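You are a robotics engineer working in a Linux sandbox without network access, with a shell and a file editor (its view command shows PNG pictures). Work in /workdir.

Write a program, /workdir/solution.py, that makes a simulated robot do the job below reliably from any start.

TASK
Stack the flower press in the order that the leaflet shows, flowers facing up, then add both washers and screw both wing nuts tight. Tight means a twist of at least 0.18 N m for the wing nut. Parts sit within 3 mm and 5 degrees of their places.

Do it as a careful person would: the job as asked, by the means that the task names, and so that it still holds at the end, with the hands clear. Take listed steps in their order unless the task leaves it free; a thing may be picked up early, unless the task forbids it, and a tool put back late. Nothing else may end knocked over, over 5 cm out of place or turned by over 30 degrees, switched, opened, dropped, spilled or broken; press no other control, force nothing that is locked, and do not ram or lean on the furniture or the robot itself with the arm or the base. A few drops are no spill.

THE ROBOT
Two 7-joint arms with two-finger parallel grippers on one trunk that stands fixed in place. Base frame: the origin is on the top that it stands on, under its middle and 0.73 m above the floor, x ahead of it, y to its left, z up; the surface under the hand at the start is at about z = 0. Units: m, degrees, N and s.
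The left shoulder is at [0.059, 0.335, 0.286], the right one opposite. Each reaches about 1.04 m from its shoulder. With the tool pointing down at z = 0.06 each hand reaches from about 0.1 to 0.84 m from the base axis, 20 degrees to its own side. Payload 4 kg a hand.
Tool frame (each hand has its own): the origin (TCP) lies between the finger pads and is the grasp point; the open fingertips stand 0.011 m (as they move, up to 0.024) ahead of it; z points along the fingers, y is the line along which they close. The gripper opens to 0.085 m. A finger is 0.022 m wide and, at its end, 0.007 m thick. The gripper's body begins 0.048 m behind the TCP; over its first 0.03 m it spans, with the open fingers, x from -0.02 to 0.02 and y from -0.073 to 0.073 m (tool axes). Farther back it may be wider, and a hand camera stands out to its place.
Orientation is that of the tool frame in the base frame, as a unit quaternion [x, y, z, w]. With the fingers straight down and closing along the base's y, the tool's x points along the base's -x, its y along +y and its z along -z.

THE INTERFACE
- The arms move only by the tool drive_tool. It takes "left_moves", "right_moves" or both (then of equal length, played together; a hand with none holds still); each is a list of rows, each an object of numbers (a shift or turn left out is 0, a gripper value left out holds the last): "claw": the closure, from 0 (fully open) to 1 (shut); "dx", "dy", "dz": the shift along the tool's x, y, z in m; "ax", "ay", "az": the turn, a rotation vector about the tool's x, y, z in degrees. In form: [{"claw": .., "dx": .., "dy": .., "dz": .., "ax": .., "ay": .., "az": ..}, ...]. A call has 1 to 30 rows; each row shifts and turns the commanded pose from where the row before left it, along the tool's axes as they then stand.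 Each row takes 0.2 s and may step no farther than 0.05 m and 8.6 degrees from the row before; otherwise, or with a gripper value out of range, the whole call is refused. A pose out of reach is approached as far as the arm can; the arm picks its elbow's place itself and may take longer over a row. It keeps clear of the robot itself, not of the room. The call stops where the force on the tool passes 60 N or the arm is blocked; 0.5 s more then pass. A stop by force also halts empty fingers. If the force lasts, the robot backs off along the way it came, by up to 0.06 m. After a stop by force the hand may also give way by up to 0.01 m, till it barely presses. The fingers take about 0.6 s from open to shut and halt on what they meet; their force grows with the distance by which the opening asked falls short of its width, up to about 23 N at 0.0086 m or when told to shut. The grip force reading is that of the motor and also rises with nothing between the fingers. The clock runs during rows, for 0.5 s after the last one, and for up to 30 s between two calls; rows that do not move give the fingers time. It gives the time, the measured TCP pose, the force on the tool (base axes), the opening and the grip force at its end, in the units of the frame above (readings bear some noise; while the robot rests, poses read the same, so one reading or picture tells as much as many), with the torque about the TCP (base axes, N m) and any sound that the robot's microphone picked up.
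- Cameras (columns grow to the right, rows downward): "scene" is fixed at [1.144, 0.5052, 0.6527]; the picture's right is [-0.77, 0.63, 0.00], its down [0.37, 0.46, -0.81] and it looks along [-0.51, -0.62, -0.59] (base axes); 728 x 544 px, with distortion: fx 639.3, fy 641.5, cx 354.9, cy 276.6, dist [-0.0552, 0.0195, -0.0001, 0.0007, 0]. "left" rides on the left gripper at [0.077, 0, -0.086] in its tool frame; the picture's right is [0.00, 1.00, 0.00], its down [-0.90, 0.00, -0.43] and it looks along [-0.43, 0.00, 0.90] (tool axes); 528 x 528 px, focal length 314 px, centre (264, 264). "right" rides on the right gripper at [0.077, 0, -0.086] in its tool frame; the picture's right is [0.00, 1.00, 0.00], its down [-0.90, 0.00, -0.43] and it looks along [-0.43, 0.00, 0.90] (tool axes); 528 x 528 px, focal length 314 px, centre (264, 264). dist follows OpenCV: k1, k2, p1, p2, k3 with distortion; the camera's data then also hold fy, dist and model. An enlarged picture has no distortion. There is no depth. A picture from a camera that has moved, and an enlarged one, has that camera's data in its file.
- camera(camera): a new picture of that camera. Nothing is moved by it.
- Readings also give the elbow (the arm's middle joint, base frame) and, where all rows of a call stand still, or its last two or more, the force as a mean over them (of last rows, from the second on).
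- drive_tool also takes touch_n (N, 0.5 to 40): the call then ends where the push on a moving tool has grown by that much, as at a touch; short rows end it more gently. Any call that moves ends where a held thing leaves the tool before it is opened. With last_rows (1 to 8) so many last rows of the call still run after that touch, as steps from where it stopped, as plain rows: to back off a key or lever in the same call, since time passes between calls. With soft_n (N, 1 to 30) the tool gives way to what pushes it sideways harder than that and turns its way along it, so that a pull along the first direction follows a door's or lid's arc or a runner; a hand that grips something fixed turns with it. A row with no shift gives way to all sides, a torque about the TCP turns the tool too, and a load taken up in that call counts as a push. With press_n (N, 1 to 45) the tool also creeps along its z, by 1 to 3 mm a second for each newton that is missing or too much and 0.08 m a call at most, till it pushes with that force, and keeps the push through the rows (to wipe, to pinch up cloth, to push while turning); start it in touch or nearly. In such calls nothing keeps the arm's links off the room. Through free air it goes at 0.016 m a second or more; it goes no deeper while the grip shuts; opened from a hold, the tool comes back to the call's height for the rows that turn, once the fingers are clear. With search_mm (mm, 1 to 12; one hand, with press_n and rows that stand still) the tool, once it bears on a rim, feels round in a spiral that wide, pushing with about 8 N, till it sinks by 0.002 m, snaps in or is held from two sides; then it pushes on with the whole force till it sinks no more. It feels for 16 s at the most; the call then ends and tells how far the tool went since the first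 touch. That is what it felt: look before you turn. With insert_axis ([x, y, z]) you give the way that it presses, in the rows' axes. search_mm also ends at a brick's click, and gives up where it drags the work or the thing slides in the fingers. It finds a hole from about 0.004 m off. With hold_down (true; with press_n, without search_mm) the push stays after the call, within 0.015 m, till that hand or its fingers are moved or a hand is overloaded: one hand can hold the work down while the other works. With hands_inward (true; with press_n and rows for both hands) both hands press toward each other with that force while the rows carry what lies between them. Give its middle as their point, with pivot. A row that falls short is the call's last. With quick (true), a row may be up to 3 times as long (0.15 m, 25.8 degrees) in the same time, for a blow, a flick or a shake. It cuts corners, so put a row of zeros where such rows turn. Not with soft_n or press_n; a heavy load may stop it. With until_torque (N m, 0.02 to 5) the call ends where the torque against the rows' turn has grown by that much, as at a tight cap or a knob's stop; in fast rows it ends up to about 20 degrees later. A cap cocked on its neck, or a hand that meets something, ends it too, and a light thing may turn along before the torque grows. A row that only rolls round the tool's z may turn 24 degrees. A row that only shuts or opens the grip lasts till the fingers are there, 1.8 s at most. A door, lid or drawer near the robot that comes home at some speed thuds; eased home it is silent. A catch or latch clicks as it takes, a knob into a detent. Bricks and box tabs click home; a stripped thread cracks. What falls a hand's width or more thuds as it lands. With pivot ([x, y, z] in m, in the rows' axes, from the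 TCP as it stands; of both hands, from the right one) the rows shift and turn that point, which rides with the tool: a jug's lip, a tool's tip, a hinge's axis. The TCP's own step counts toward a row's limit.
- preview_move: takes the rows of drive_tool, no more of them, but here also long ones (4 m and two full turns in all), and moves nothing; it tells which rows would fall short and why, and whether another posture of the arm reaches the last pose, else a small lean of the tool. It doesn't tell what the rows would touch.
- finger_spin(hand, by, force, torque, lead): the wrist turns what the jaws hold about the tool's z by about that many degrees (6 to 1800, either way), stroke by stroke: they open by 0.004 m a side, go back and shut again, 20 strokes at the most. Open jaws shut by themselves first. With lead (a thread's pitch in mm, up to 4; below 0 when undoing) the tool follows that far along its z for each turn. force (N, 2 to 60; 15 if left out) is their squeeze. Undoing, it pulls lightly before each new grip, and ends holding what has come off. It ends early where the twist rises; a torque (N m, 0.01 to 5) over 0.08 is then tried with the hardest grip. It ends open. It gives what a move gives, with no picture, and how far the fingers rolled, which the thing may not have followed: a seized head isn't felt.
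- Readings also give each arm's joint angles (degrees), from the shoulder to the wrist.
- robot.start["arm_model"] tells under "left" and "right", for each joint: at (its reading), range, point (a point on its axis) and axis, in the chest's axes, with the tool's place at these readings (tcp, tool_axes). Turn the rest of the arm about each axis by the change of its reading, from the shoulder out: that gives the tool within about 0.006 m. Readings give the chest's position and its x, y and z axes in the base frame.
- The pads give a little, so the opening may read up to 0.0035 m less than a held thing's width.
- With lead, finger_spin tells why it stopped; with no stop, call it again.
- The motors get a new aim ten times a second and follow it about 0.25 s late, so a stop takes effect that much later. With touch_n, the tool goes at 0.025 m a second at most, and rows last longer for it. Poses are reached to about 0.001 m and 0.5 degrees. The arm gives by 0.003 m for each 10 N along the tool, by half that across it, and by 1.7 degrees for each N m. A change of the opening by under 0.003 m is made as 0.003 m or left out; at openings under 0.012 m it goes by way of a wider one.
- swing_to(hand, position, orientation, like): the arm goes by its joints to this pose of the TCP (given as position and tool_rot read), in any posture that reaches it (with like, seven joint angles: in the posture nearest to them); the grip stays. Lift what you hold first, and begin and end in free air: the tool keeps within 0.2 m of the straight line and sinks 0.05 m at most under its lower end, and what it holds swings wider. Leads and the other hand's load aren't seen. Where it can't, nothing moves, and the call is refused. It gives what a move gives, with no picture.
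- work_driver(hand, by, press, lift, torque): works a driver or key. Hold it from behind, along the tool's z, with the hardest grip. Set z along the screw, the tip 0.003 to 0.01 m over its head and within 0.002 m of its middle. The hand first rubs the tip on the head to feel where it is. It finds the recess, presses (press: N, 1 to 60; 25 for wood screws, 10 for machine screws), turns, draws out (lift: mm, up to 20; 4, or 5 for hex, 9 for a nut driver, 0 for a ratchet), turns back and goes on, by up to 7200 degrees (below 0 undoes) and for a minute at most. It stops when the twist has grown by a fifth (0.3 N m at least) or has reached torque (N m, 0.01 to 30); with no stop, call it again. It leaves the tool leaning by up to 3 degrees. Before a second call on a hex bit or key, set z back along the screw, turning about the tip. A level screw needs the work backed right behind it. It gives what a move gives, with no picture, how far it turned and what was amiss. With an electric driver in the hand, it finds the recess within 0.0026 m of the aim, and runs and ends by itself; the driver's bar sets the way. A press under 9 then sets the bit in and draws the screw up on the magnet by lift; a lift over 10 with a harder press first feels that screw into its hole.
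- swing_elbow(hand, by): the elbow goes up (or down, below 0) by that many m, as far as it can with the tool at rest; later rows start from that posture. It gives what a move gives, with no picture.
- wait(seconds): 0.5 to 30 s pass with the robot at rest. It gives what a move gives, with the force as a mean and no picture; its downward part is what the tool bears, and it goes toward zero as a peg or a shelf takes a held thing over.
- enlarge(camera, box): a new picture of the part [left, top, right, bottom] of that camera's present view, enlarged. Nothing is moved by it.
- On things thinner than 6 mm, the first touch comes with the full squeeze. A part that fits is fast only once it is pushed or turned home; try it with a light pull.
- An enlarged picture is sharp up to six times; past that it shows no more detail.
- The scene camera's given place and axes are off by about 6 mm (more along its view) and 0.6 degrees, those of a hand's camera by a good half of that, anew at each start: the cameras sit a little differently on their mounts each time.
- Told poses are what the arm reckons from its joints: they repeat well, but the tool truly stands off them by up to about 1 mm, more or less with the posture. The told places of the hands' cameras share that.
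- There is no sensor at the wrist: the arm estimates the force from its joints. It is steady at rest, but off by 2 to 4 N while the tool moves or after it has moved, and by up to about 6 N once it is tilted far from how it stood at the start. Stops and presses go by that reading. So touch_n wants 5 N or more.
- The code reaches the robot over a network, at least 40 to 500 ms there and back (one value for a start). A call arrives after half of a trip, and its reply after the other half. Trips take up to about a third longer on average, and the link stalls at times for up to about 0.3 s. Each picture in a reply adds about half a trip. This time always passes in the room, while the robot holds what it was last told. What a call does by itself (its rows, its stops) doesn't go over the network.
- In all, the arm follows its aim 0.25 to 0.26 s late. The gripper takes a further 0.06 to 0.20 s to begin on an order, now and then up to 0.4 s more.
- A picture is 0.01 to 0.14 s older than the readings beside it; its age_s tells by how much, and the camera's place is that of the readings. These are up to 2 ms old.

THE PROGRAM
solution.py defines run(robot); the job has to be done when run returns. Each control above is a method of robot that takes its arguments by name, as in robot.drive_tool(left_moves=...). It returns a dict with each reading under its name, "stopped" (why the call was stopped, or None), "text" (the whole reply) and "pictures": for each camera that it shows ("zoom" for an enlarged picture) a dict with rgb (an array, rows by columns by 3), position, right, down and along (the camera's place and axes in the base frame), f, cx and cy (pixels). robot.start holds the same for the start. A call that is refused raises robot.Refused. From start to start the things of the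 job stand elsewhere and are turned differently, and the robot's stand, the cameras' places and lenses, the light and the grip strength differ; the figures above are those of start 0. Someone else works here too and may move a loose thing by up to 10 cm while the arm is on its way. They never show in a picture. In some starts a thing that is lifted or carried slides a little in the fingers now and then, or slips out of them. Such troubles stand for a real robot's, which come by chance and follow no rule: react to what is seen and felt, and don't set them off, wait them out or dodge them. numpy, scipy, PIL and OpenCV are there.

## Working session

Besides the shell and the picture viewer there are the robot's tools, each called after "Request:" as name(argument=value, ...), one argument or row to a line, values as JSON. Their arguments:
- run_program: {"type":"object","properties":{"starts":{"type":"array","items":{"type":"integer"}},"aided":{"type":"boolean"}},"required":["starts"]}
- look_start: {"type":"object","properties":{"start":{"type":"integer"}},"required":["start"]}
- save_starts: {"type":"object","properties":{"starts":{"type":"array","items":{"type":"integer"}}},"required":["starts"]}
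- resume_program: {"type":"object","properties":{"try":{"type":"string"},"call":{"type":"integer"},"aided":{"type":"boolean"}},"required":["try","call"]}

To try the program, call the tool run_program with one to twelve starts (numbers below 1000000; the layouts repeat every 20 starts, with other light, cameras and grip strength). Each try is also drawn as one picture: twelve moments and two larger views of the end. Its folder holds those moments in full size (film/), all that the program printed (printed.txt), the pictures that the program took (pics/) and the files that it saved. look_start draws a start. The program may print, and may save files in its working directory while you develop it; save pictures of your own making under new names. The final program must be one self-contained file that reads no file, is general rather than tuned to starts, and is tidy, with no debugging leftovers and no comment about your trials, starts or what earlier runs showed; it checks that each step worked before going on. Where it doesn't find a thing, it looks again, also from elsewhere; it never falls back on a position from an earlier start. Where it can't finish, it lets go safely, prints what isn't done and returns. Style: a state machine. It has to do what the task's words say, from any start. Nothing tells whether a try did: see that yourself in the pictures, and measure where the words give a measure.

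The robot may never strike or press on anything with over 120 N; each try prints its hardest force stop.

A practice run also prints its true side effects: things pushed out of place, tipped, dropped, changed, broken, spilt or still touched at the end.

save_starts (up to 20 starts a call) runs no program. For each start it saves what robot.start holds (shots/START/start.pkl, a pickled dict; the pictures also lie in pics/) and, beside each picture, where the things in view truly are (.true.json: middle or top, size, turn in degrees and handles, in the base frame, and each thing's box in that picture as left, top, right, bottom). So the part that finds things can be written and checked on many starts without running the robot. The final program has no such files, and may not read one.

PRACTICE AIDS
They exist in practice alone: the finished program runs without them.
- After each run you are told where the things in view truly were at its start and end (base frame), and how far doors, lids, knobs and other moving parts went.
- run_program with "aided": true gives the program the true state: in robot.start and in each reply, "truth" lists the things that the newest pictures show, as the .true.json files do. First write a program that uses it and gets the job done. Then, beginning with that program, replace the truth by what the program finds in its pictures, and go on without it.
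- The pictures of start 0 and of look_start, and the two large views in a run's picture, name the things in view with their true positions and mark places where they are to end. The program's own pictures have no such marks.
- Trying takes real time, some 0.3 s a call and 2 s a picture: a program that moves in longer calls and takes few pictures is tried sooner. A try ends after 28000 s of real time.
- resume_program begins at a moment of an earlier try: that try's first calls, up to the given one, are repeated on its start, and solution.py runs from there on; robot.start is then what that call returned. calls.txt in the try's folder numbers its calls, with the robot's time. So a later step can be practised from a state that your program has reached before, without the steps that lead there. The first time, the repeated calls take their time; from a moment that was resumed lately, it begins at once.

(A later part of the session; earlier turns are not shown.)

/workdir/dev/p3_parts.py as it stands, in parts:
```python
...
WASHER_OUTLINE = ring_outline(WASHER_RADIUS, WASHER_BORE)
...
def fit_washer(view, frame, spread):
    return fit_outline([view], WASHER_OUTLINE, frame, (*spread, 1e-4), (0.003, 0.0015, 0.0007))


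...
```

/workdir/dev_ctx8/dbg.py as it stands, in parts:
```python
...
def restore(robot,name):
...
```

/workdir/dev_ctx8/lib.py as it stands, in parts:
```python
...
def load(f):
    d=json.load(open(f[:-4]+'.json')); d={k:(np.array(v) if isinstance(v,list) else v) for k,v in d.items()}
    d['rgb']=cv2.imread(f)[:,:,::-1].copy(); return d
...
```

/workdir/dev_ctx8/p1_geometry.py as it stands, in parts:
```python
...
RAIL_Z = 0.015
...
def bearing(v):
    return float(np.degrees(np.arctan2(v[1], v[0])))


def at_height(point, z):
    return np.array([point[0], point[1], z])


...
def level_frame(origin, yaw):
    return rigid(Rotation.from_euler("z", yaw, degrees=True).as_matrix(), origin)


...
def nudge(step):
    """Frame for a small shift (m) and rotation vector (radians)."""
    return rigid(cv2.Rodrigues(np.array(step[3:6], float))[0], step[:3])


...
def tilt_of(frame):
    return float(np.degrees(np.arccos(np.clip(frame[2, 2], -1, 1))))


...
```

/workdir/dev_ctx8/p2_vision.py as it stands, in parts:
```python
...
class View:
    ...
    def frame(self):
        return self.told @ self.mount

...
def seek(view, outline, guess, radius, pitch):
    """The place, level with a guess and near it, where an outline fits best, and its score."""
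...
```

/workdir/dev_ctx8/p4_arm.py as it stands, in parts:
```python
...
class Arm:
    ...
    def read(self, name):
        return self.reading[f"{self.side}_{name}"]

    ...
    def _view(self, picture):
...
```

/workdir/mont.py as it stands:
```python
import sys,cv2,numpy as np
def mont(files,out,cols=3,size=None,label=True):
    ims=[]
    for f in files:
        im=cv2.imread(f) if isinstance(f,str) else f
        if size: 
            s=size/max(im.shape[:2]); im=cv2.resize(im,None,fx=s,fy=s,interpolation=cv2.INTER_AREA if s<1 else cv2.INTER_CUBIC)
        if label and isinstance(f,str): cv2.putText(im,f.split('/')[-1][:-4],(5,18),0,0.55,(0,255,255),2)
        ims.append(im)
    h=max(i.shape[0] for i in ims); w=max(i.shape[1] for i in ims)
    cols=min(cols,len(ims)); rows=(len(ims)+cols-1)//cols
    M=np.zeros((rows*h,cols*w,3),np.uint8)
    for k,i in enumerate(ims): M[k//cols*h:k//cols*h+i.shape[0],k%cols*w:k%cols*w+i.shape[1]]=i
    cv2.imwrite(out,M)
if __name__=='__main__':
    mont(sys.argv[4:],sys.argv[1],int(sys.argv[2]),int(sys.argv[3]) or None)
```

Request:
resume_program(
  try="029_start116",
  call=281,
  aided=true,
)

```text
start 116: the program ran to its end; ended at 594 s after 69 calls; force stops 0; side effects: none; picture: runs/032_start116/film.png
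truly, at the start (base frame, m): press base middle [0.407, 0.053, 0.041], turned 135.0 degrees; cardboard spacer middle [0.688, -0.048, 0.017], turned 133.0 degrees; fern blotter middle [0.246, 0.274, 0.016], turned 136.0 degrees; cardboard spacer middle [0.186, 0.214, 0.017], turned 134.0 degrees; poppy blotter middle [0.628, -0.108, 0.016], turned 133.0 degrees; cardboard spacer middle [0.569, -0.17, 0.017], turned 136.0 degrees; marigold blotter middle [0.126, 0.154, 0.016], turned 134.0 degrees; cardboard spacer middle [0.306, 0.334, 0.017], turned 133.0 degrees; lavender blotter middle [0.507, -0.228, 0.016], turned 136.0 degrees; cardboard spacer middle [0.497, 0.143, 0.017], turned 134.0 degrees; press lid middle [0.551, -0.019, 0.02], turned -127.0 degrees; washer middle [0.354, 0.191, 0.016], turned 135.0 degrees; wing nut middle [0.391, -0.025, 0.015], turned 169.0 degrees; wing nut middle [0.403, 0.132, 0.015], turned -41.0 degrees; blue project board middle [0.407, 0.053, 0.008], turned 135.0 degrees; flower press leaflet middle [0.264, -0.212, 0.133], turned 135.0 degrees
truly, at the end (base frame, m): press base middle [0.407, 0.053, 0.041], turned 135.0 degrees; cardboard spacer middle [0.406, 0.052, 0.043], turned 135.0 degrees; fern blotter middle [0.406, 0.052, 0.027], turned 135.0 degrees; cardboard spacer middle [0.407, 0.052, 0.03], turned 135.0 degrees; poppy blotter middle [0.406, 0.053, 0.033], turned 135.0 degrees; cardboard spacer middle [0.407, 0.053, 0.037], turned 135.0 degrees; marigold blotter middle [0.407, 0.052, 0.04], turned 135.0 degrees; cardboard spacer middle [0.406, 0.052, 0.049], turned 135.0 degrees; lavender blotter middle [0.407, 0.052, 0.046], turned 135.0 degrees; cardboard spacer middle [0.406, 0.052, 0.024], turned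 135.0 degrees; press lid middle [0.407, 0.052, 0.057], turned 135.0 degrees; washer middle [0.552, -0.004, 0.013], turned 111.0 degrees; washer middle [0.276, 0.142, 0.009], turned 110.0 degrees; wing nut middle [0.393, -0.025, 0.015], turned 169.0 degrees; wing nut middle [0.405, 0.13, 0.015], turned -40.0 degrees; blue project board middle [0.407, 0.053, 0.008], turned 135.0 degrees
 F [0.4, -3.3, 0.9] w 0.0 stopped in row 3 (left hand): the held thing left the tool; the commanded pose is now the  
     lifted l p [313.1 168.   36.6] [-135.    59.7] err [0. 0. 0.] F [0.4, -3.3, 0.9] w 0.0 stopped in row 3 (left hand): the held thing left the tool; the commanded pose is now the  
     [[0.289, 0.149, 0.009]]
     [[0.289, 0.149, 0.009]]
     TRIAL 60 -0.002 0.016
     plan left [  0.3     0.16    0.116 225.     60.   ] -3.122
     q l [-76, 24, -54, 74, 20, 91, 75] swivel 26 [ 0.4 -0.9 -0.1] [0.  0.1 0. ]
     q l [-40, 72, -63, 108, 9, 62, 111] swivel 58 [-0.   0.1  0.6] [-0.2  0.3  0.2]
     stop l p [299.9 160.4  29.3] [-135.2   60.1] err [-0.4  0.1  4.9] F [0.9, -3.2, 1.3] w 0.0228 stopped in row 1 (left hand): the force on the tool changed by as much as was asked; the c 
     touch l p [299.9 160.4  29.3] [-135.2   60.1] err [0. 0. 0.] F [0.9, -3.2, 1.3] w 0.0228 stopped in row 1 (left hand): the force on the tool changed by as much as was asked; the c 
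     dz 1.455
     set l p [299.9 160.4  29.2] [-135.2   60.2] err [0.  0.  1.9] F [1.0, -3.1, 5.6] w 0.0228  
     closed 0.4 l p [299.9 160.6  29.4] [-135.    60.1] err [0.  0.2 2.1] F [1.0, -2.7, 6.6] w 0.0152  
     lifted l p [300.2 160.4  44.2] [-134.4   59.8] err [ 0.2 -0.2 -0.2] F [0.7, -3.1, 0.3] w 0.0148  
     [[0.28, 0.143, 0.009]]
     [[0.28, 0.143, 0.009]]
     TRIAL 45 -0.002 0.0
     plan left [  0.287   0.15    0.116 225.     45.   ] 0.375
     q l [-78, 23, -55, 75, 19, 91, 75] swivel 26 [-1.4  4.1 -2.1] [ 0.6 -0.  -0.5]
     q l [-38, 65, -72, 117, 22, 54, 93] swivel 60 [-3.2  0.1 -0.5] [ 0.  -0.8  0.1]
     stop l p [287.6 150.3  32.6] [-135.1   45. ] err [0.8 0.4 4.4] F [1.4, -1.7, 0.7] w 0.0228 stopped in row 1 (left hand): the force on the tool changed by as much as was asked; the c 
     touch l p [287.6 150.3  32.6] [-135.1   45. ] err [0. 0. 0.] F [1.4, -1.7, 0.7] w 0.0228 stopped in row 1 (left hand): the force on the tool changed by as much as was asked; the c 
     dz 1.453
     set l p [287.5 150.2  32.6] [-135.1   45. ] err [-0.1 -0.1  2. ] F [1.1, -1.6, 6.0] w 0.0228  
     closed 37.6 l p [287.5 150.2  32.9] [-134.9   44.6] err [-0.1 -0.1  2.3] F [2.3, -1.7, 6.8] w 0.0164  
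     lifted l p [285.2 149.9  48. ] [-134.8   44.7] err [-1.  -0.6  0.1] F [1.0, -2.4, -0.4] w 0.0164  
     [[0.277, 0.143, 0.024]]
     [[0.276, 0.142, 0.009]]
     TRIAL 68 -0.002 0.0
     FAILED no arm can get there
     TRIAL -55 -0.002 0.0
     FAILED no arm can get there
```

```bash
cd /workdir; cut -c1-130 runs/032_start116/printed.txt | grep -v "^     q \|stop " | tail -60; P=runs/032_start116/pics; python3 mont.py v/a.png 6 300 $(ls $P/*zoom.png | tail -n +2)
```

```text
     plan left [   0.415    0.05     0.258 -134.       0.   ] 0.678
     stock washer 354,193,15.0 y0 t0 s0.82
     plan right [  0.351   0.19    0.116 220.    -10.   ] 1.182
     stock washer 355,191,15.0 y0 t0 s1.02
     washer [0.355 0.191 0.015] 0.98 [0.354 0.191 0.017] 0.039 1.0
     plan right [  0.351   0.188   0.116 220.    -10.   ] 1.511
     grasp r p [350.  188.   35.1] [-140.  -10.] err [-0.5  0.1  0.5] F [-0.8, 0.3, 4.1] w 0.0176  
     [[0.303, 0.157, 0.009]]
     TRIAL 60 -0.002 0.0
     plan left [  0.314   0.168   0.116 225.     60.   ] -3.208
     touch l p [313.8 168.1  29.6] [-135.1   59.7] err [0. 0. 0.] F [0.4, -4.1, 1.2] w 0.0228 stopped in row 1 (left hand): the fo
     dz 1.755
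     set l p [313.8 168.1  29.6] [-135.1   59.8] err [0. 0. 2.] F [0.4, -4.1, 5.7] w 0.0228  
     closed 28.0 l p [313.8 168.3  29.4] [-135.1   60. ] err [0.  0.2 1.8] F [0.6, -2.4, 5.4] w 0.0  
     lifted l p [313.1 168.   36.6] [-135.    59.7] err [0. 0. 0.] F [0.4, -3.3, 0.9] w 0.0 stopped in row 3 (left hand): the held
     [[0.289, 0.149, 0.009]]
     [[0.289, 0.149, 0.009]]
     TRIAL 60 -0.002 0.016
     plan left [  0.3     0.16    0.116 225.     60.   ] -3.122
     touch l p [299.9 160.4  29.3] [-135.2   60.1] err [0. 0. 0.] F [0.9, -3.2, 1.3] w 0.0228 stopped in row 1 (left hand): the fo
     dz 1.455
     set l p [299.9 160.4  29.2] [-135.2   60.2] err [0.  0.  1.9] F [1.0, -3.1, 5.6] w 0.0228  
     closed 0.4 l p [299.9 160.6  29.4] [-135.    60.1] err [0.  0.2 2.1] F [1.0, -2.7, 6.6] w 0.0152  
     lifted l p [300.2 160.4  44.2] [-134.4   59.8] err [ 0.2 -0.2 -0.2] F [0.7, -3.1, 0.3] w 0.0148  
     [[0.28, 0.143, 0.009]]
     [[0.28, 0.143, 0.009]]
     TRIAL 45 -0.002 0.0
     plan left [  0.287   0.15    0.116 225.     45.   ] 0.375
     touch l p [287.6 150.3  32.6] [-135.1   45. ] err [0. 0. 0.] F [1.4, -1.7, 0.7] w 0.0228 stopped in row 1 (left hand): the fo
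     dz 1.453
     set l p [287.5 150.2  32.6] [-135.1   45. ] err [-0.1 -0.1  2. ] F [1.1, -1.6, 6.0] w 0.0228  
     closed 37.6 l p [287.5 150.2  32.9] [-134.9   44.6] err [-0.1 -0.1  2.3] F [2.3, -1.7, 6.8] w 0.0164  
     lifted l p [285.2 149.9  48. ] [-134.8   44.7] err [-1.  -0.6  0.1] F [1.0, -2.4, -0.4] w 0.0164  
     [[0.277, 0.143, 0.024]]
     [[0.276, 0.142, 0.009]]
     TRIAL 68 -0.002 0.0
     FAILED no arm can get there
     TRIAL -55 -0.002 0.0
     FAILED no arm can get there
```

View /workdir/v/a.png

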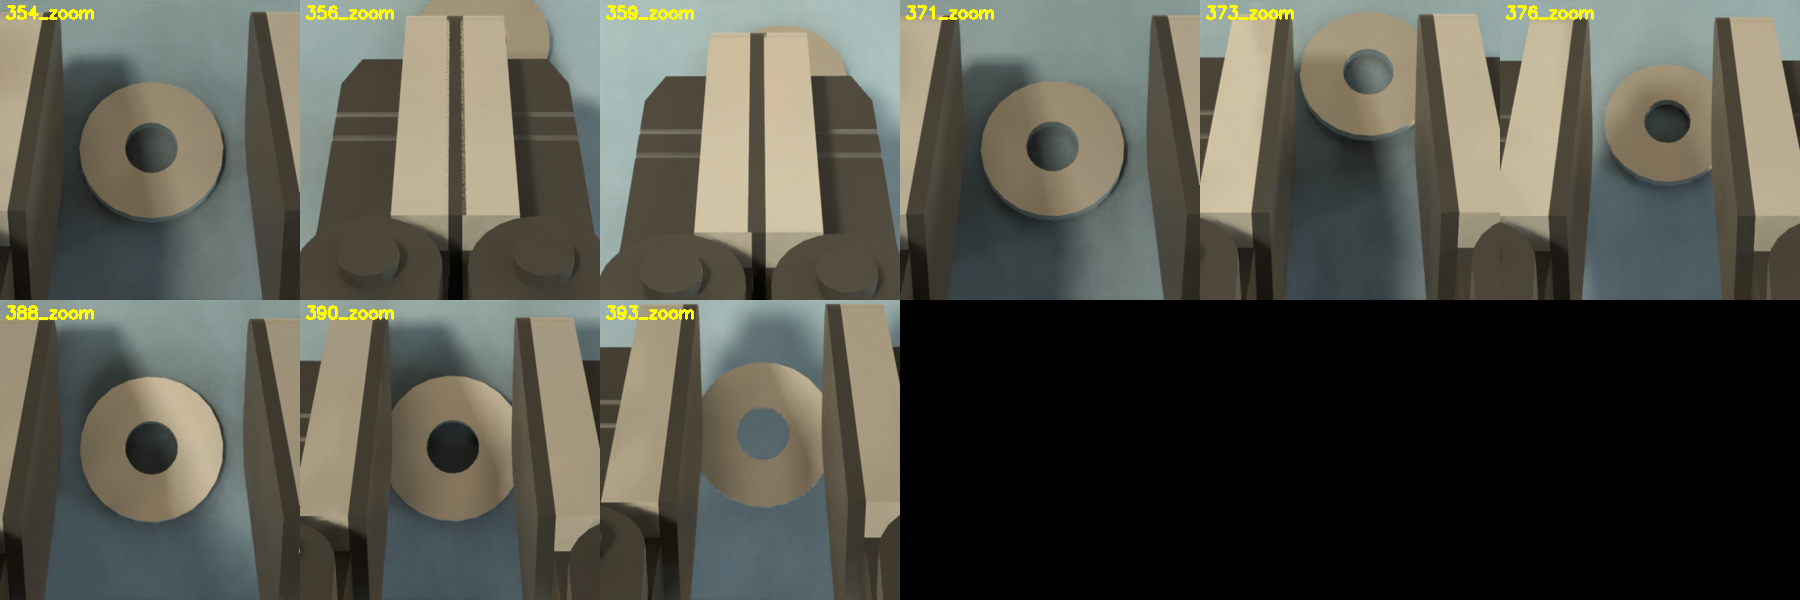

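```bash
cd /workdir && cat > /tmp/mw.py <<'E'
exec(open('dev/lib.py').read())
class R: start=None
job=restore(R,'runs/029_start116/job281.pkl')
def armview(job,f,k,opening=0.034):
    a=job.arms[k]; a.reading=dict(a.reading); a.reading[a.side+'_gripper_width']=opening
    return a._view(load(f))
P='runs/029_start116/pics/'
for f,k,c in [(P+'%d_zoom.png'%n,0,(.553,-.004)) for n in (363,378,402,427,442)]+[(P+'330_zoom.png',1,(.355,.191)),('runs/031_start116/pics/351_zoom.png',1,(.304,.157)),('runs/031_start116/pics/367_zoom.png',1,(.304,.157))]:
    view=armview(job,f,k); place=at_height(c,RAIL_Z)
    middle,sc=seek(view,WASHER_OUTLINE,place,0.006,0.00015)
    def d(fit): return 'z%.1f t%.0f a%.0f s%.2f'%(fit[0][2,3]*1000,tilt_of(fit[0]),bearing(fit[0][:3,2]),fit[1])
    flat=fit_washer(view,level_frame(middle,0.0),(0.004,0.004,0.008,0.03,0.03))
    print(f[-12:],middle*1000,round(sc,2),'flat',d(flat),'eye',round(bearing(view.frame[:3,3]-place)))
    fits=[fit_washer(view,level_frame(middle,yaw)@nudge([0,0,0,0,0.5,0]),(0.004,0.004,0.004,0.2,0.15)) for yaw in range(0,360,45)]
    print('    ',' | '.join(d(x) for x in fits)); b=max(fits,key=lambda x:x[1]); print('    ',b[0][:3,3]*1000)
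E
python3 /tmp/mw.py
```

```text
363_zoom.png [552.9577  -3.1962  15.    ] 0.32 flat z0.1 t3 a-24 s0.43 eye 50
     z15.2 t33 a-45 s0.99 | z15.1 t55 a92 s0.99 | z15.0 t55 a92 s0.99 | z15.0 t55 a92 s1.00 | z15.1 t33 a-45 s0.99 | z15.2 t33 a-45 s0.99 | z15.2 t33 a-45 s0.99 | z15.3 t34 a-45 s0.99
     [552.9449  -3.6317  15.0402]
378_zoom.png [553.1879  -3.0976  15.    ] 0.31 flat z4.9 t3 a-22 s0.43 eye 51
     z15.0 t33 a-45 s0.98 | z14.8 t55 a93 s0.99 | z14.9 t55 a93 s0.99 | z14.9 t55 a93 s1.00 | z15.0 t33 a-45 s0.98 | z15.1 t33 a-45 s0.98 | z15.1 t33 a-45 s0.98 | z15.1 t33 a-45 s0.99
     [553.1347  -3.5682  14.8693]
402_zoom.png [552.4923  -4.1465  15.    ] 0.35 flat z1.3 t3 a-68 s0.42 eye -130
     z14.7 t34 a-45 s0.98 | z14.7 t34 a-45 s0.98 | z14.6 t34 a-45 s0.98 | z14.5 t50 a-176 s0.99 | z14.5 t50 a-176 s0.98 | z14.5 t50 a-176 s0.98 | z14.7 t34 a-45 s0.98 | z14.7 t34 a-45 s0.99
     [552.826   -3.9682  14.4831]
427_zoom.png [553.0574  -3.47    15.    ] 0.31 flat z4.7 t2 a-16 s0.42 eye 50
     z15.4 t33 a-45 s0.99 | z15.2 t55 a92 s0.98 | z15.2 t55 a92 s0.99 | z15.2 t55 a92 s0.99 | z15.2 t33 a-45 s0.98 | z15.4 t33 a-45 s0.99 | z15.5 t33 a-45 s0.99 | z15.4 t33 a-45 s0.99
     [553.2177  -4.0711  15.355 ]
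442_zoom.png [553.294   -3.7067  15.    ] 0.5 flat z12.2 t8 a20 s0.83 eye -10
     z14.8 t23 a41 s0.99 | z14.9 t23 a42 s0.99 | z15.0 t23 a42 s0.99 | z15.0 t23 a43 s0.99 | z14.9 t22 a43 s0.99 | z15.1 t33 a-45 s1.00 | z15.1 t34 a-45 s1.00 | z15.0 t34 a-45 s0.99
     [553.2677  -3.8397  15.0772]
330_zoom.png [354.8949 191.1275  15.    ] 0.94 flat z17.1 t0 a-13 s1.00 eye -140
     z17.2 t0 a6 s1.00 | z17.2 t0 a44 s1.00 | z17.2 t0 a69 s1.00 | z17.0 t0 a165 s1.00 | z17.0 t0 a-173 s1.00 | z16.9 t0 a-119 s1.00 | z17.0 t0 a-86 s1.00 | z17.1 t0 a-57 s1.00
     [353.977  190.3526  17.1949]
351_zoom.png [302.1559 155.0794  15.    ] 0.62 flat z10.2 t0 a38 s1.00 eye -140
     z10.4 t0 a25 s1.00 | z10.4 t0 a48 s1.00 | z10.4 t0 a63 s1.00 | z10.3 t0 a82 s1.00 | z10.2 t0 a93 s1.00 | z9.9 t47 a-140 s1.00 | z10.2 t0 a-17 s1.00 | z10.3 t0 a2 s1.00
     [303.6885 156.3542  10.4407]
367_zoom.png [302.6617 155.0867  15.    ] 0.62 flat z10.2 t0 a40 s1.00 eye -140
     z10.4 t0 a26 s1.00 | z10.5 t1 a45 s1.00 | z10.4 t1 a70 s1.00 | z10.3 t0 a82 s1.00 | z10.0 t44 a-140 s1.00 | z10.0 t44 a-140 s1.00 | z10.2 t0 a-16 s1.00 | z10.4 t0 a-2 s1.00
     [304.1245 156.2619  10.4446]
```

```bash
cd /workdir && ls && wc -l dev/*.py && cat build.sh && cat dev/ed.py
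```

```text
__pycache__
build.sh
dev
dev_ctx3
dev_ctx4
dev_ctx5
dev_ctx6
dev_ctx7
dev_ctx8
emb.sh
lg.sh
mont.py
pics
res.sh
res2.sh
runs
shots
solution.py
start0
summ.py
t.py
v
     2 dev/_emb.py
    39 dev/base.py
    73 dev/dbg.py
    25 dev/e1.py
    33 dev/e2.py
    35 dev/e3.py
    15 dev/e4.py
    49 dev/e5.py
    37 dev/e6.py
    20 dev/e7.py
    16 dev/e8.py
     3 dev/ed.py
    20 dev/geo.py
    42 dev/lib.py
   130 dev/p1_geometry.py
   256 dev/p2_vision.py
   463 dev/p3_parts.py
   437 dev/p4_arm.py
   928 dev/p5_job.py
  2623 total
#!/bin/sh
cd /workdir; cat dev/p[0-9]*.py "$@" > solution.py; python3 -m py_compile solution.py
def sub(f,a,b,n=1):
    s=open(f).read(); assert s.count(a)>=1,(f,a); assert n==0 or s.count(a)==n,(f,a,s.count(a)); open(f,'w').write(s.replace(a,b))
p1,p2,p3,p4,p5=['dev/p1_geometry.py','dev/p2_vision.py','dev/p3_parts.py','dev/p4_arm.py','dev/p5_job.py']
```

```bash
cd /workdir && cat dev/p1*.py
```

```text
"""Assemble a flower press with a two-armed robot.

The leaflet gives the order of the sheets. Each sheet, the lid and the washers are
threaded onto the two bolts of the base; each wing nut is stood up, set on its bolt
and turned until it is tight. The file holds, in this order: geometry, vision, the
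arms, and the state machine that does the job.
"""
import copy
import itertools
from collections import Counter
from dataclasses import dataclass

import cv2
import numpy as np
from scipy.optimize import least_squares
from scipy.spatial.transform import Rotation

# Sizes of the kit (m).
PLATE_SIZE = (0.160, 0.055)
HOLE_X = 0.066
HOLE_RADIUS = 0.0038
FLOWERS = ("fern", "poppy", "marigold", "lavender")
KIT = (*FLOWERS, *5 * ["spacer"], "lid")
THICKNESS = {"base": 0.014, "lid": 0.012, "spacer": 0.004, **dict.fromkeys(FLOWERS, 0.0025)}
BOARD_SIZE = (0.76, 0.33)
BOARD_Z = 0.008
RAIL_Z = 0.015
BOLT_TOP_Z = 0.074
BOLT_RADIUS = 0.003
BOLT_FLAT_RADIUS = 0.002
BOLT_CHAMFER = 0.0012
WASHER_RADIUS = 0.009
WASHER_BORE = 0.0033
WASHER_THICKNESS = 0.0016
HUB_RADIUS = 0.0067
HUB_HEIGHT = 0.009
WING_RADIUS = 0.017
WING_TIP = 0.012
NUT_HEIGHT = 0.0186
THREAD_PITCH = 0.001
WING_OUTLINE = 0.001 * np.array([(6.7, 1.5), (9.2, 2.2), (16.5, 10.5), (16.9, 12.0), (16.2, 16.0),
                                 (14.9, 17.9), (13.0, 18.6), (9.7, 18.0), (8.6, 16.8), (5.2, 9.0)])
LEAFLET_SIZE = (0.420, 0.3035)
LEAFLET_SLOPE = np.radians(60.0)
LEAFLET_CELL = (0.0803, 0.088)
LEAFLET_TOP_ROW = 0.0765

UP = np.array([0.0, 0.0, 1.0])


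class Setback(Exception):
    """A step did not work out; the state machine decides how to go on."""


# ---------------------------------------------------------------- geometry

def unit(v):
    return v / np.maximum(np.linalg.norm(v, axis=-1, keepdims=True), 1e-12)


def wrap(angle, period=360.0):
    return (angle + period / 2) % period - period / 2


def heading(angle):
    """Level unit vector at an angle (degrees) from the base's x."""
    a = np.radians(angle)
    return np.stack([np.cos(a), np.sin(a), np.zeros_like(a)], axis=-1)


def bearing(v):
    return float(np.degrees(np.arctan2(v[1], v[0])))


def at_height(point, z):
    return np.array([point[0], point[1], z])


def gap(a, b):
    """Level distance between two points."""
    return float(np.hypot(a[0] - b[0], a[1] - b[1]))


def rigid(rotation, origin):
    frame = np.eye(4)
    frame[:3, :3], frame[:3, 3] = rotation, origin
    return frame


def level_frame(origin, yaw):
    return rigid(Rotation.from_euler("z", yaw, degrees=True).as_matrix(), origin)


def translated(frame, shift):
    return rigid(frame[:3, :3], frame[:3, 3] + shift)


def nudge(step):
    """Frame for a small shift (m) and rotation vector (radians)."""
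    return rigid(cv2.Rodrigues(np.array(step[3:6], float))[0], step[:3])


def apply(frame, points):
    return np.asarray(points) @ frame[:3, :3].T + frame[:3, 3]


def invert(frame):
    return rigid(frame[:3, :3].T, -frame[:3, :3].T @ frame[:3, 3])


def tilt_of(frame):
    return float(np.degrees(np.arccos(np.clip(frame[2, 2], -1, 1))))


def box_corners(xs, ys, zs):
    return np.array(list(itertools.product(xs, ys, zs)))


def ring(radius, count, z=0.0):
    """Points on a circle about the z axis, and their outward normals."""
    normals = heading(np.arange(count) * 360.0 / count)
    return normals * radius + z * UP, normals


def fingertip_reach(opening):
    """How far the fingertips stand ahead of the TCP; they swing forward as they close."""
    return float(np.interp(opening, [0.0, 0.017, 0.034, 0.055, 0.07, 0.085],
                           [0.0240, 0.0238, 0.0227, 0.0196, 0.0160, 0.0110]))
```

```bash
cd /workdir && cat dev/p2*.py
```

```text
# ---------------------------------------------------------------- vision

class View:
    """A picture with the camera that took it. `mount` corrects the camera's told place."""

    def __init__(self, picture, mount=None):
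        axes = np.column_stack([picture["right"], picture["down"], picture["along"]])
        self.told = rigid(Rotation.from_matrix(axes).as_matrix(), picture["position"])
        self.mount = np.eye(4) if mount is None else mount
        self.focal = np.array([picture["f"], picture.get("fy", picture["f"])], float)
        self.centre = np.array([picture["cx"], picture["cy"]], float)
        self.dist = picture.get("dist")
        self.rgb = cv2.GaussianBlur(np.asarray(picture["rgb"], np.float32), (0, 0), 0.7)
        self.size = np.array(self.rgb.shape[1::-1])
        self.clear = np.ones(self.rgb.shape[:2], np.float32)
        self.tool = None

    @property
    def frame(self):
        return self.told @ self.mount

    def project(self, points):
        local = apply(invert(self.frame), points)
        flat = local[..., :2] / np.maximum(local[..., 2:], 1e-3)
        if self.dist is not None:
            r2 = np.minimum((flat ** 2).sum(-1, keepdims=True), 1.0)
            flat = flat * (1 + self.dist[0] * r2 + self.dist[1] * r2 ** 2)
        return flat * self.focal + self.centre

    def pixels_per_metre(self, point):
        return self.focal[0] / max(apply(invert(self.frame), point)[2], 0.02)

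    def at_level(self, point, z):
        """The place at another height that lies on the same line of sight as a point."""
        eye = self.frame[:3, 3]
        return eye + (point - eye) * (eye[2] - z) / (eye[2] - point[2])

    def settle(self, frame, z, tolerance):
        """One picture tells little of distance: a fitted frame that is near an expected height is put at it."""
        return rigid(frame[:3, :3], self.at_level(frame[:3, 3], z)) if abs(frame[2, 3] - z) < tolerance else frame

    def without(self, *bodies):
        """The same picture, but searches leave out what lies behind the convex bodies with these corners."""
        view = copy.copy(self)
        view.clear = self.clear.copy()
        for corners in bodies:
            outline = np.clip(self.project(corners), -2e4, 2e4).astype(np.int32)
            cv2.fillConvexPoly(view.clear, cv2.convexHull(outline), 0.0)
        return view

    def sample(self, pixels):
        """Colours at a 2-D array of pixel places, and whether each place is in clear view."""
        places = np.clip(pixels - 0.5, -1e4, 1e4).astype(np.float32)
        colours = cv2.remap(self.rgb, places, None, cv2.INTER_LINEAR, borderMode=cv2.BORDER_REPLICATE)
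        return colours, cv2.remap(self.clear, places, None, cv2.INTER_LINEAR) > 0.99

    def sees(self, points):
        return self.sample(self.project(np.atleast_2d(points))[None])[1][0]


class Patch:
    """A picture redrawn to scale on a rectangle in the xy plane of a frame."""

    def __init__(self, view, frame, size, pitch):
        self.frame, self.pitch = frame, pitch
        counts = [int(round(s / pitch / 2)) for s in size]
        self.x, self.y = np.meshgrid(*[np.arange(-n, n + 1) * pitch for n in counts])
        self.points = apply(frame, np.stack([self.x, self.y, 0 * self.x], -1))
        self.rgb, self.seen = view.sample(view.project(self.points))

    def colour(self, where=True):
        chosen = self.seen & where
        return np.median(self.rgb[chosen], axis=0) if chosen.any() else np.zeros(3)


def log_colour(rgb):
    return np.log(rgb + 12.0)


def shifted(image, dx, dy):
    """The image as seen from a place dx, dy pixels farther on."""
    return cv2.warpAffine(image, np.float32([[1, 0, -dx], [0, 1, -dy]]), image.shape[1::-1])


def best_peaks(score, floor, spacing, most):
    """Rows and columns of the highest separate peaks of a score map."""
    score = score.copy()
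    for _ in range(most):
        row, column = np.unravel_index(np.argmax(score), score.shape)
        if score[row, column] < floor:
            return
        yield row, column
        cv2.circle(score, (int(column), int(row)), int(spacing), -1e9, -1)


def find_rectangle(patch, feature, size, contrast):
    """The rectangle of this size inside which the feature stands out most: (score, centre, yaw)."""
    rows, columns = patch.seen.shape
    side = int(np.hypot(rows, columns)) + 2
    length, width = size[0] / patch.pitch, size[1] / patch.pitch
    layers = np.dstack([feature(patch.rgb), patch.seen]).astype(np.float32)
    best = np.full((rows, columns), -1.0, np.float32)
    best_angle = np.zeros((rows, columns))
    for angle in np.arange(0.0, 180.0, 2.0):
        turn = cv2.getRotationMatrix2D(((columns - 1) / 2, (rows - 1) / 2), angle, 1.0)
        turn[:, 2] += (side - columns) / 2, (side - rows) / 2
        turned = cv2.warpAffine(layers, turn, (side, side))
        sides = []
        for dx, dy, span, offset in ((0, 1, (int(length), 1), width / 2), (1, 0, (1, int(width)), length / 2)):
            ahead, behind = shifted(turned, 2 * dx, 2 * dy), shifted(turned, -2 * dx, -2 * dy)
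            rise = (ahead[..., 0] - behind[..., 0]) * (ahead[..., 1] * behind[..., 1] > 0.99)
            rise = cv2.blur(np.clip(rise / contrast, -1, 1), span)
            sides += [shifted(rise, -offset * dx, -offset * dy), -shifted(rise, offset * dx, offset * dy)]
        score = 0.3 * (sides[0] + sides[1]) + 0.2 * (sides[2] + sides[3])
        score = cv2.warpAffine(score, turn, (columns, rows), flags=cv2.INTER_LINEAR | cv2.WARP_INVERSE_MAP)
        best_angle[score > best] = angle
        best = np.maximum(best, score)
    peak = np.unravel_index(best.argmax(), best.shape)
    return float(best[peak]), patch.points[peak], bearing(patch.frame[:3, 0]) + best_angle[peak]


def edge_directions(patch):
    """Cosine and sine of twice each edge's direction, highest on the crest of clear edges."""
    light = log_colour(patch.rgb)
    gx, gy = (cv2.Sobel(light, cv2.CV_32F, *order, scale=0.125) for order in ((1, 0), (0, 1)))
    xx, xy, yy = (gx * gx).sum(-1), (gx * gy).sum(-1), (gy * gy).sum(-1)
    seen = cv2.erode(patch.seen.astype(np.float32), np.ones((3, 3)))
    weight = seen / (0.6 * (xx + yy) + cv2.GaussianBlur(xx + yy, (0, 0), 3.5) + 0.008 ** 2)
    return (xx - yy) * weight, 2 * xy * weight


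def cast_flat(points, eye):
    """Where points appear in the xy plane when seen from the eye."""
    return (eye + (points - eye) * (eye[2] / (eye[2] - points[..., 2:])))[..., :2]


def outline_scores(view, outline, frame, size, pitch, yaws=(0.0,)):
    """Slide an outline over a region of the frame's xy plane; scores are about 1 where edges bear it out.

    Gives the region's patch and, for each place in it, the best score and the yaw that gave it.
    """
    eye = apply(invert(frame), view.frame[:3, 3])
    half = int(np.linalg.norm(cast_flat(outline[0], eye), axis=1).max() / pitch) + 2
    patch = Patch(view, frame, np.add(size, 2 * half * pitch), pitch)
    fields = edge_directions(patch)
    best, best_yaw = np.zeros((2, *patch.seen.shape), np.float32)
    for yaw in yaws:
        flat, ahead = (cast_flat(apply(level_frame(0 * UP, yaw), points), eye) / pitch
                       for points in (outline[0], outline[0] + 1e-4 * outline[2]))
        tx, ty = unit(ahead - flat).T
        score = 0.0
        for field, weights in zip(fields, (ty * ty - tx * tx, -2 * tx * ty)):
            kernel = np.zeros((2 * half + 1, 2 * half + 1), np.float32)
            for corner in itertools.product((0, 1), repeat=2):
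                cells = np.floor(flat).astype(int) + corner
                np.add.at(kernel, tuple((cells + half).T[::-1]), weights * np.prod(1 - np.abs(flat - cells), axis=1))
            score = score + cv2.filter2D(field, -1, kernel / len(flat))
        best_yaw[score > best] = yaw + bearing(frame[:3, 0])
        best = np.maximum(best, score)
    return patch, best * (np.abs(patch.x) <= size[0] / 2) * (np.abs(patch.y) <= size[1] / 2), best_yaw


def seek(view, outline, guess, radius, pitch):
    """The place, level with a guess and near it, where an outline fits best, and its score."""
    patch, score, _ = outline_scores(view, outline, level_frame(guess, 0.0), (2 * radius, 2 * radius), pitch)
    peak = np.unravel_index(score.argmax(), score.shape)
    near = np.hypot(patch.x - patch.x[peak], patch.y - patch.y[peak]) < 4 * pitch
    crest = np.maximum(score - 0.7 * score[peak], 1e-9) * near
    return (patch.points * crest[..., None]).sum((0, 1)) / crest.sum(), float(score[peak])


def match_edges(view, points, normals, reach, feature=None):
    """Look along each outline normal for the edge.

    With a feature, the edge is its steepest outward fall; without, the innermost strong
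    change of colour. Gives the edge pixels, the normals in the picture and which were found.
    """
    pixels = view.project(points)
    tangents = unit(view.project(points + 1e-4 * normals[1]) - pixels)
    across = tangents[:, ::-1] * [1, -1]
    outward = view.project(points + 1e-4 * normals[0]) - pixels
    across *= np.where((across * outward).sum(-1, keepdims=True) < 0, -1, 1)
    scale = view.pixels_per_metre(points.mean(0))
    span = int(max(reach * scale, 2.0) * 2) + 2
    steps = np.arange(-span, span + 1) / 2
    line = pixels[:, None] + steps[None, :, None] * across[:, None]
    looks = [view.sample(line + side * tangents[:, None]) for side in (-1.5, 0.0, 1.5)]
    colours = np.mean([look[0] for look in looks], axis=0)
    if feature is None:
        strength = np.linalg.norm(colours[:, 2:] - colours[:, :-2], axis=-1) / (colours.mean((1, 2))[:, None] + 20)
    else:
        values = feature(colours)
        strength = values[:, :-2] - values[:, 2:]
    inner = strength[:, 1:-1]
    crest = (inner >= strength[:, :-2]) & (inner > strength[:, 2:]) & (inner > 0.035)
    crest &= inner >= (0.45 if feature is None else 0.999) * (inner * crest).max(1, keepdims=True)
    index = crest.argmax(1) + 1
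    before, here, after = (strength[np.arange(len(points)), index + k] for k in (-1, 0, 1))
    offset = steps[index + 1] + 0.25 * (after - before) / np.maximum(2 * here - before - after, 1e-6)
    seen = looks[1][1].all(1)
    return pixels + offset[:, None] * across, across, crest.any(1) & seen, seen


def fit_outline(views, outline, frame, spread, reaches, feature=None):
    """Move a frame until the outline that rides on it lies on the edges in the pictures.

    `outline` is (points, outward normals, tangents) in the frame; `spread` says how far the
    frame may be off along and about its own axes. Gives the frame and its support: the share
    of the outline in sight that edges bear out, or 0 if too little of it is in sight.
    """
    points, directions = outline[0], np.array(outline[1:])
    spread, step = np.asarray(spread, float), np.zeros(6)

    def misses(scaled, matches):
        placed = apply(frame @ nudge(scaled * spread), points)
        return [((view.project(placed) - edge) * across).sum(-1)
                for view, (edge, across, _, _) in zip(views, matches)]

    for reach in reaches:
        now = frame @ nudge(step * spread)
        matches = [match_edges(view, apply(now, points), directions @ now[:3, :3].T, reach, feature)
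                   for view in views]
        slack = [max(0.5, reach * view.pixels_per_metre(now[:3, 3]) / 5) for view in views]

        def residuals(scaled):
            parts = [(miss / s)[match[2]] for miss, s, match in zip(misses(scaled, matches), slack, matches)]
            errors = np.concatenate(parts)
            return np.concatenate([np.sign(errors) * np.sqrt(np.log1p(errors ** 2)), scaled])

        step = least_squares(residuals, step, max_nfev=15).x
    borne = [match[2] & (np.abs(miss) < 2.5 * s) for miss, s, match in zip(misses(step, matches), slack, matches)]
    seen = np.any([match[3] for match in matches], axis=0)
    frame = frame @ nudge(step * spread)
    show(views, points, frame, np.where(seen, np.any(borne, axis=0), np.nan))
    return frame, float(np.any(borne, axis=0)[seen].mean()) if seen.mean() > 0.35 else 0.0


def rectangle_outline(size, hole_places=()):
    """Edge of a rectangle about the origin, and the rims of the holes in it."""
    x, y = size[0] / 2, size[1] / 2
    pairs = [((t * x, s * y, 0), (0, s, 0)) for s in (1, -1) for t in np.linspace(-0.96, 0.96, 36)]
    pairs += [((s * x, t * y, 0), (s, 0, 0)) for s in (1, -1) for t in np.linspace(-0.9, 0.9, 16)]
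    pairs += [(p + (place, 0, 0), -n) for place in hole_places for p, n in zip(*ring(HOLE_RADIUS, 20))]
    points, normals = np.array(pairs, float).transpose(1, 0, 2)
    return points, normals, np.cross(UP, normals)


def ring_outline(radius, bore=None):
    """Outline of a flat disc, or of a ring if it has a bore."""
    points, normals = ring(radius, 60)
    if bore:
        rim, outward = ring(bore, 30)
        points, normals = np.vstack([points, rim]), np.vstack([normals, -outward])
    return points, normals, np.cross(UP, normals)
```

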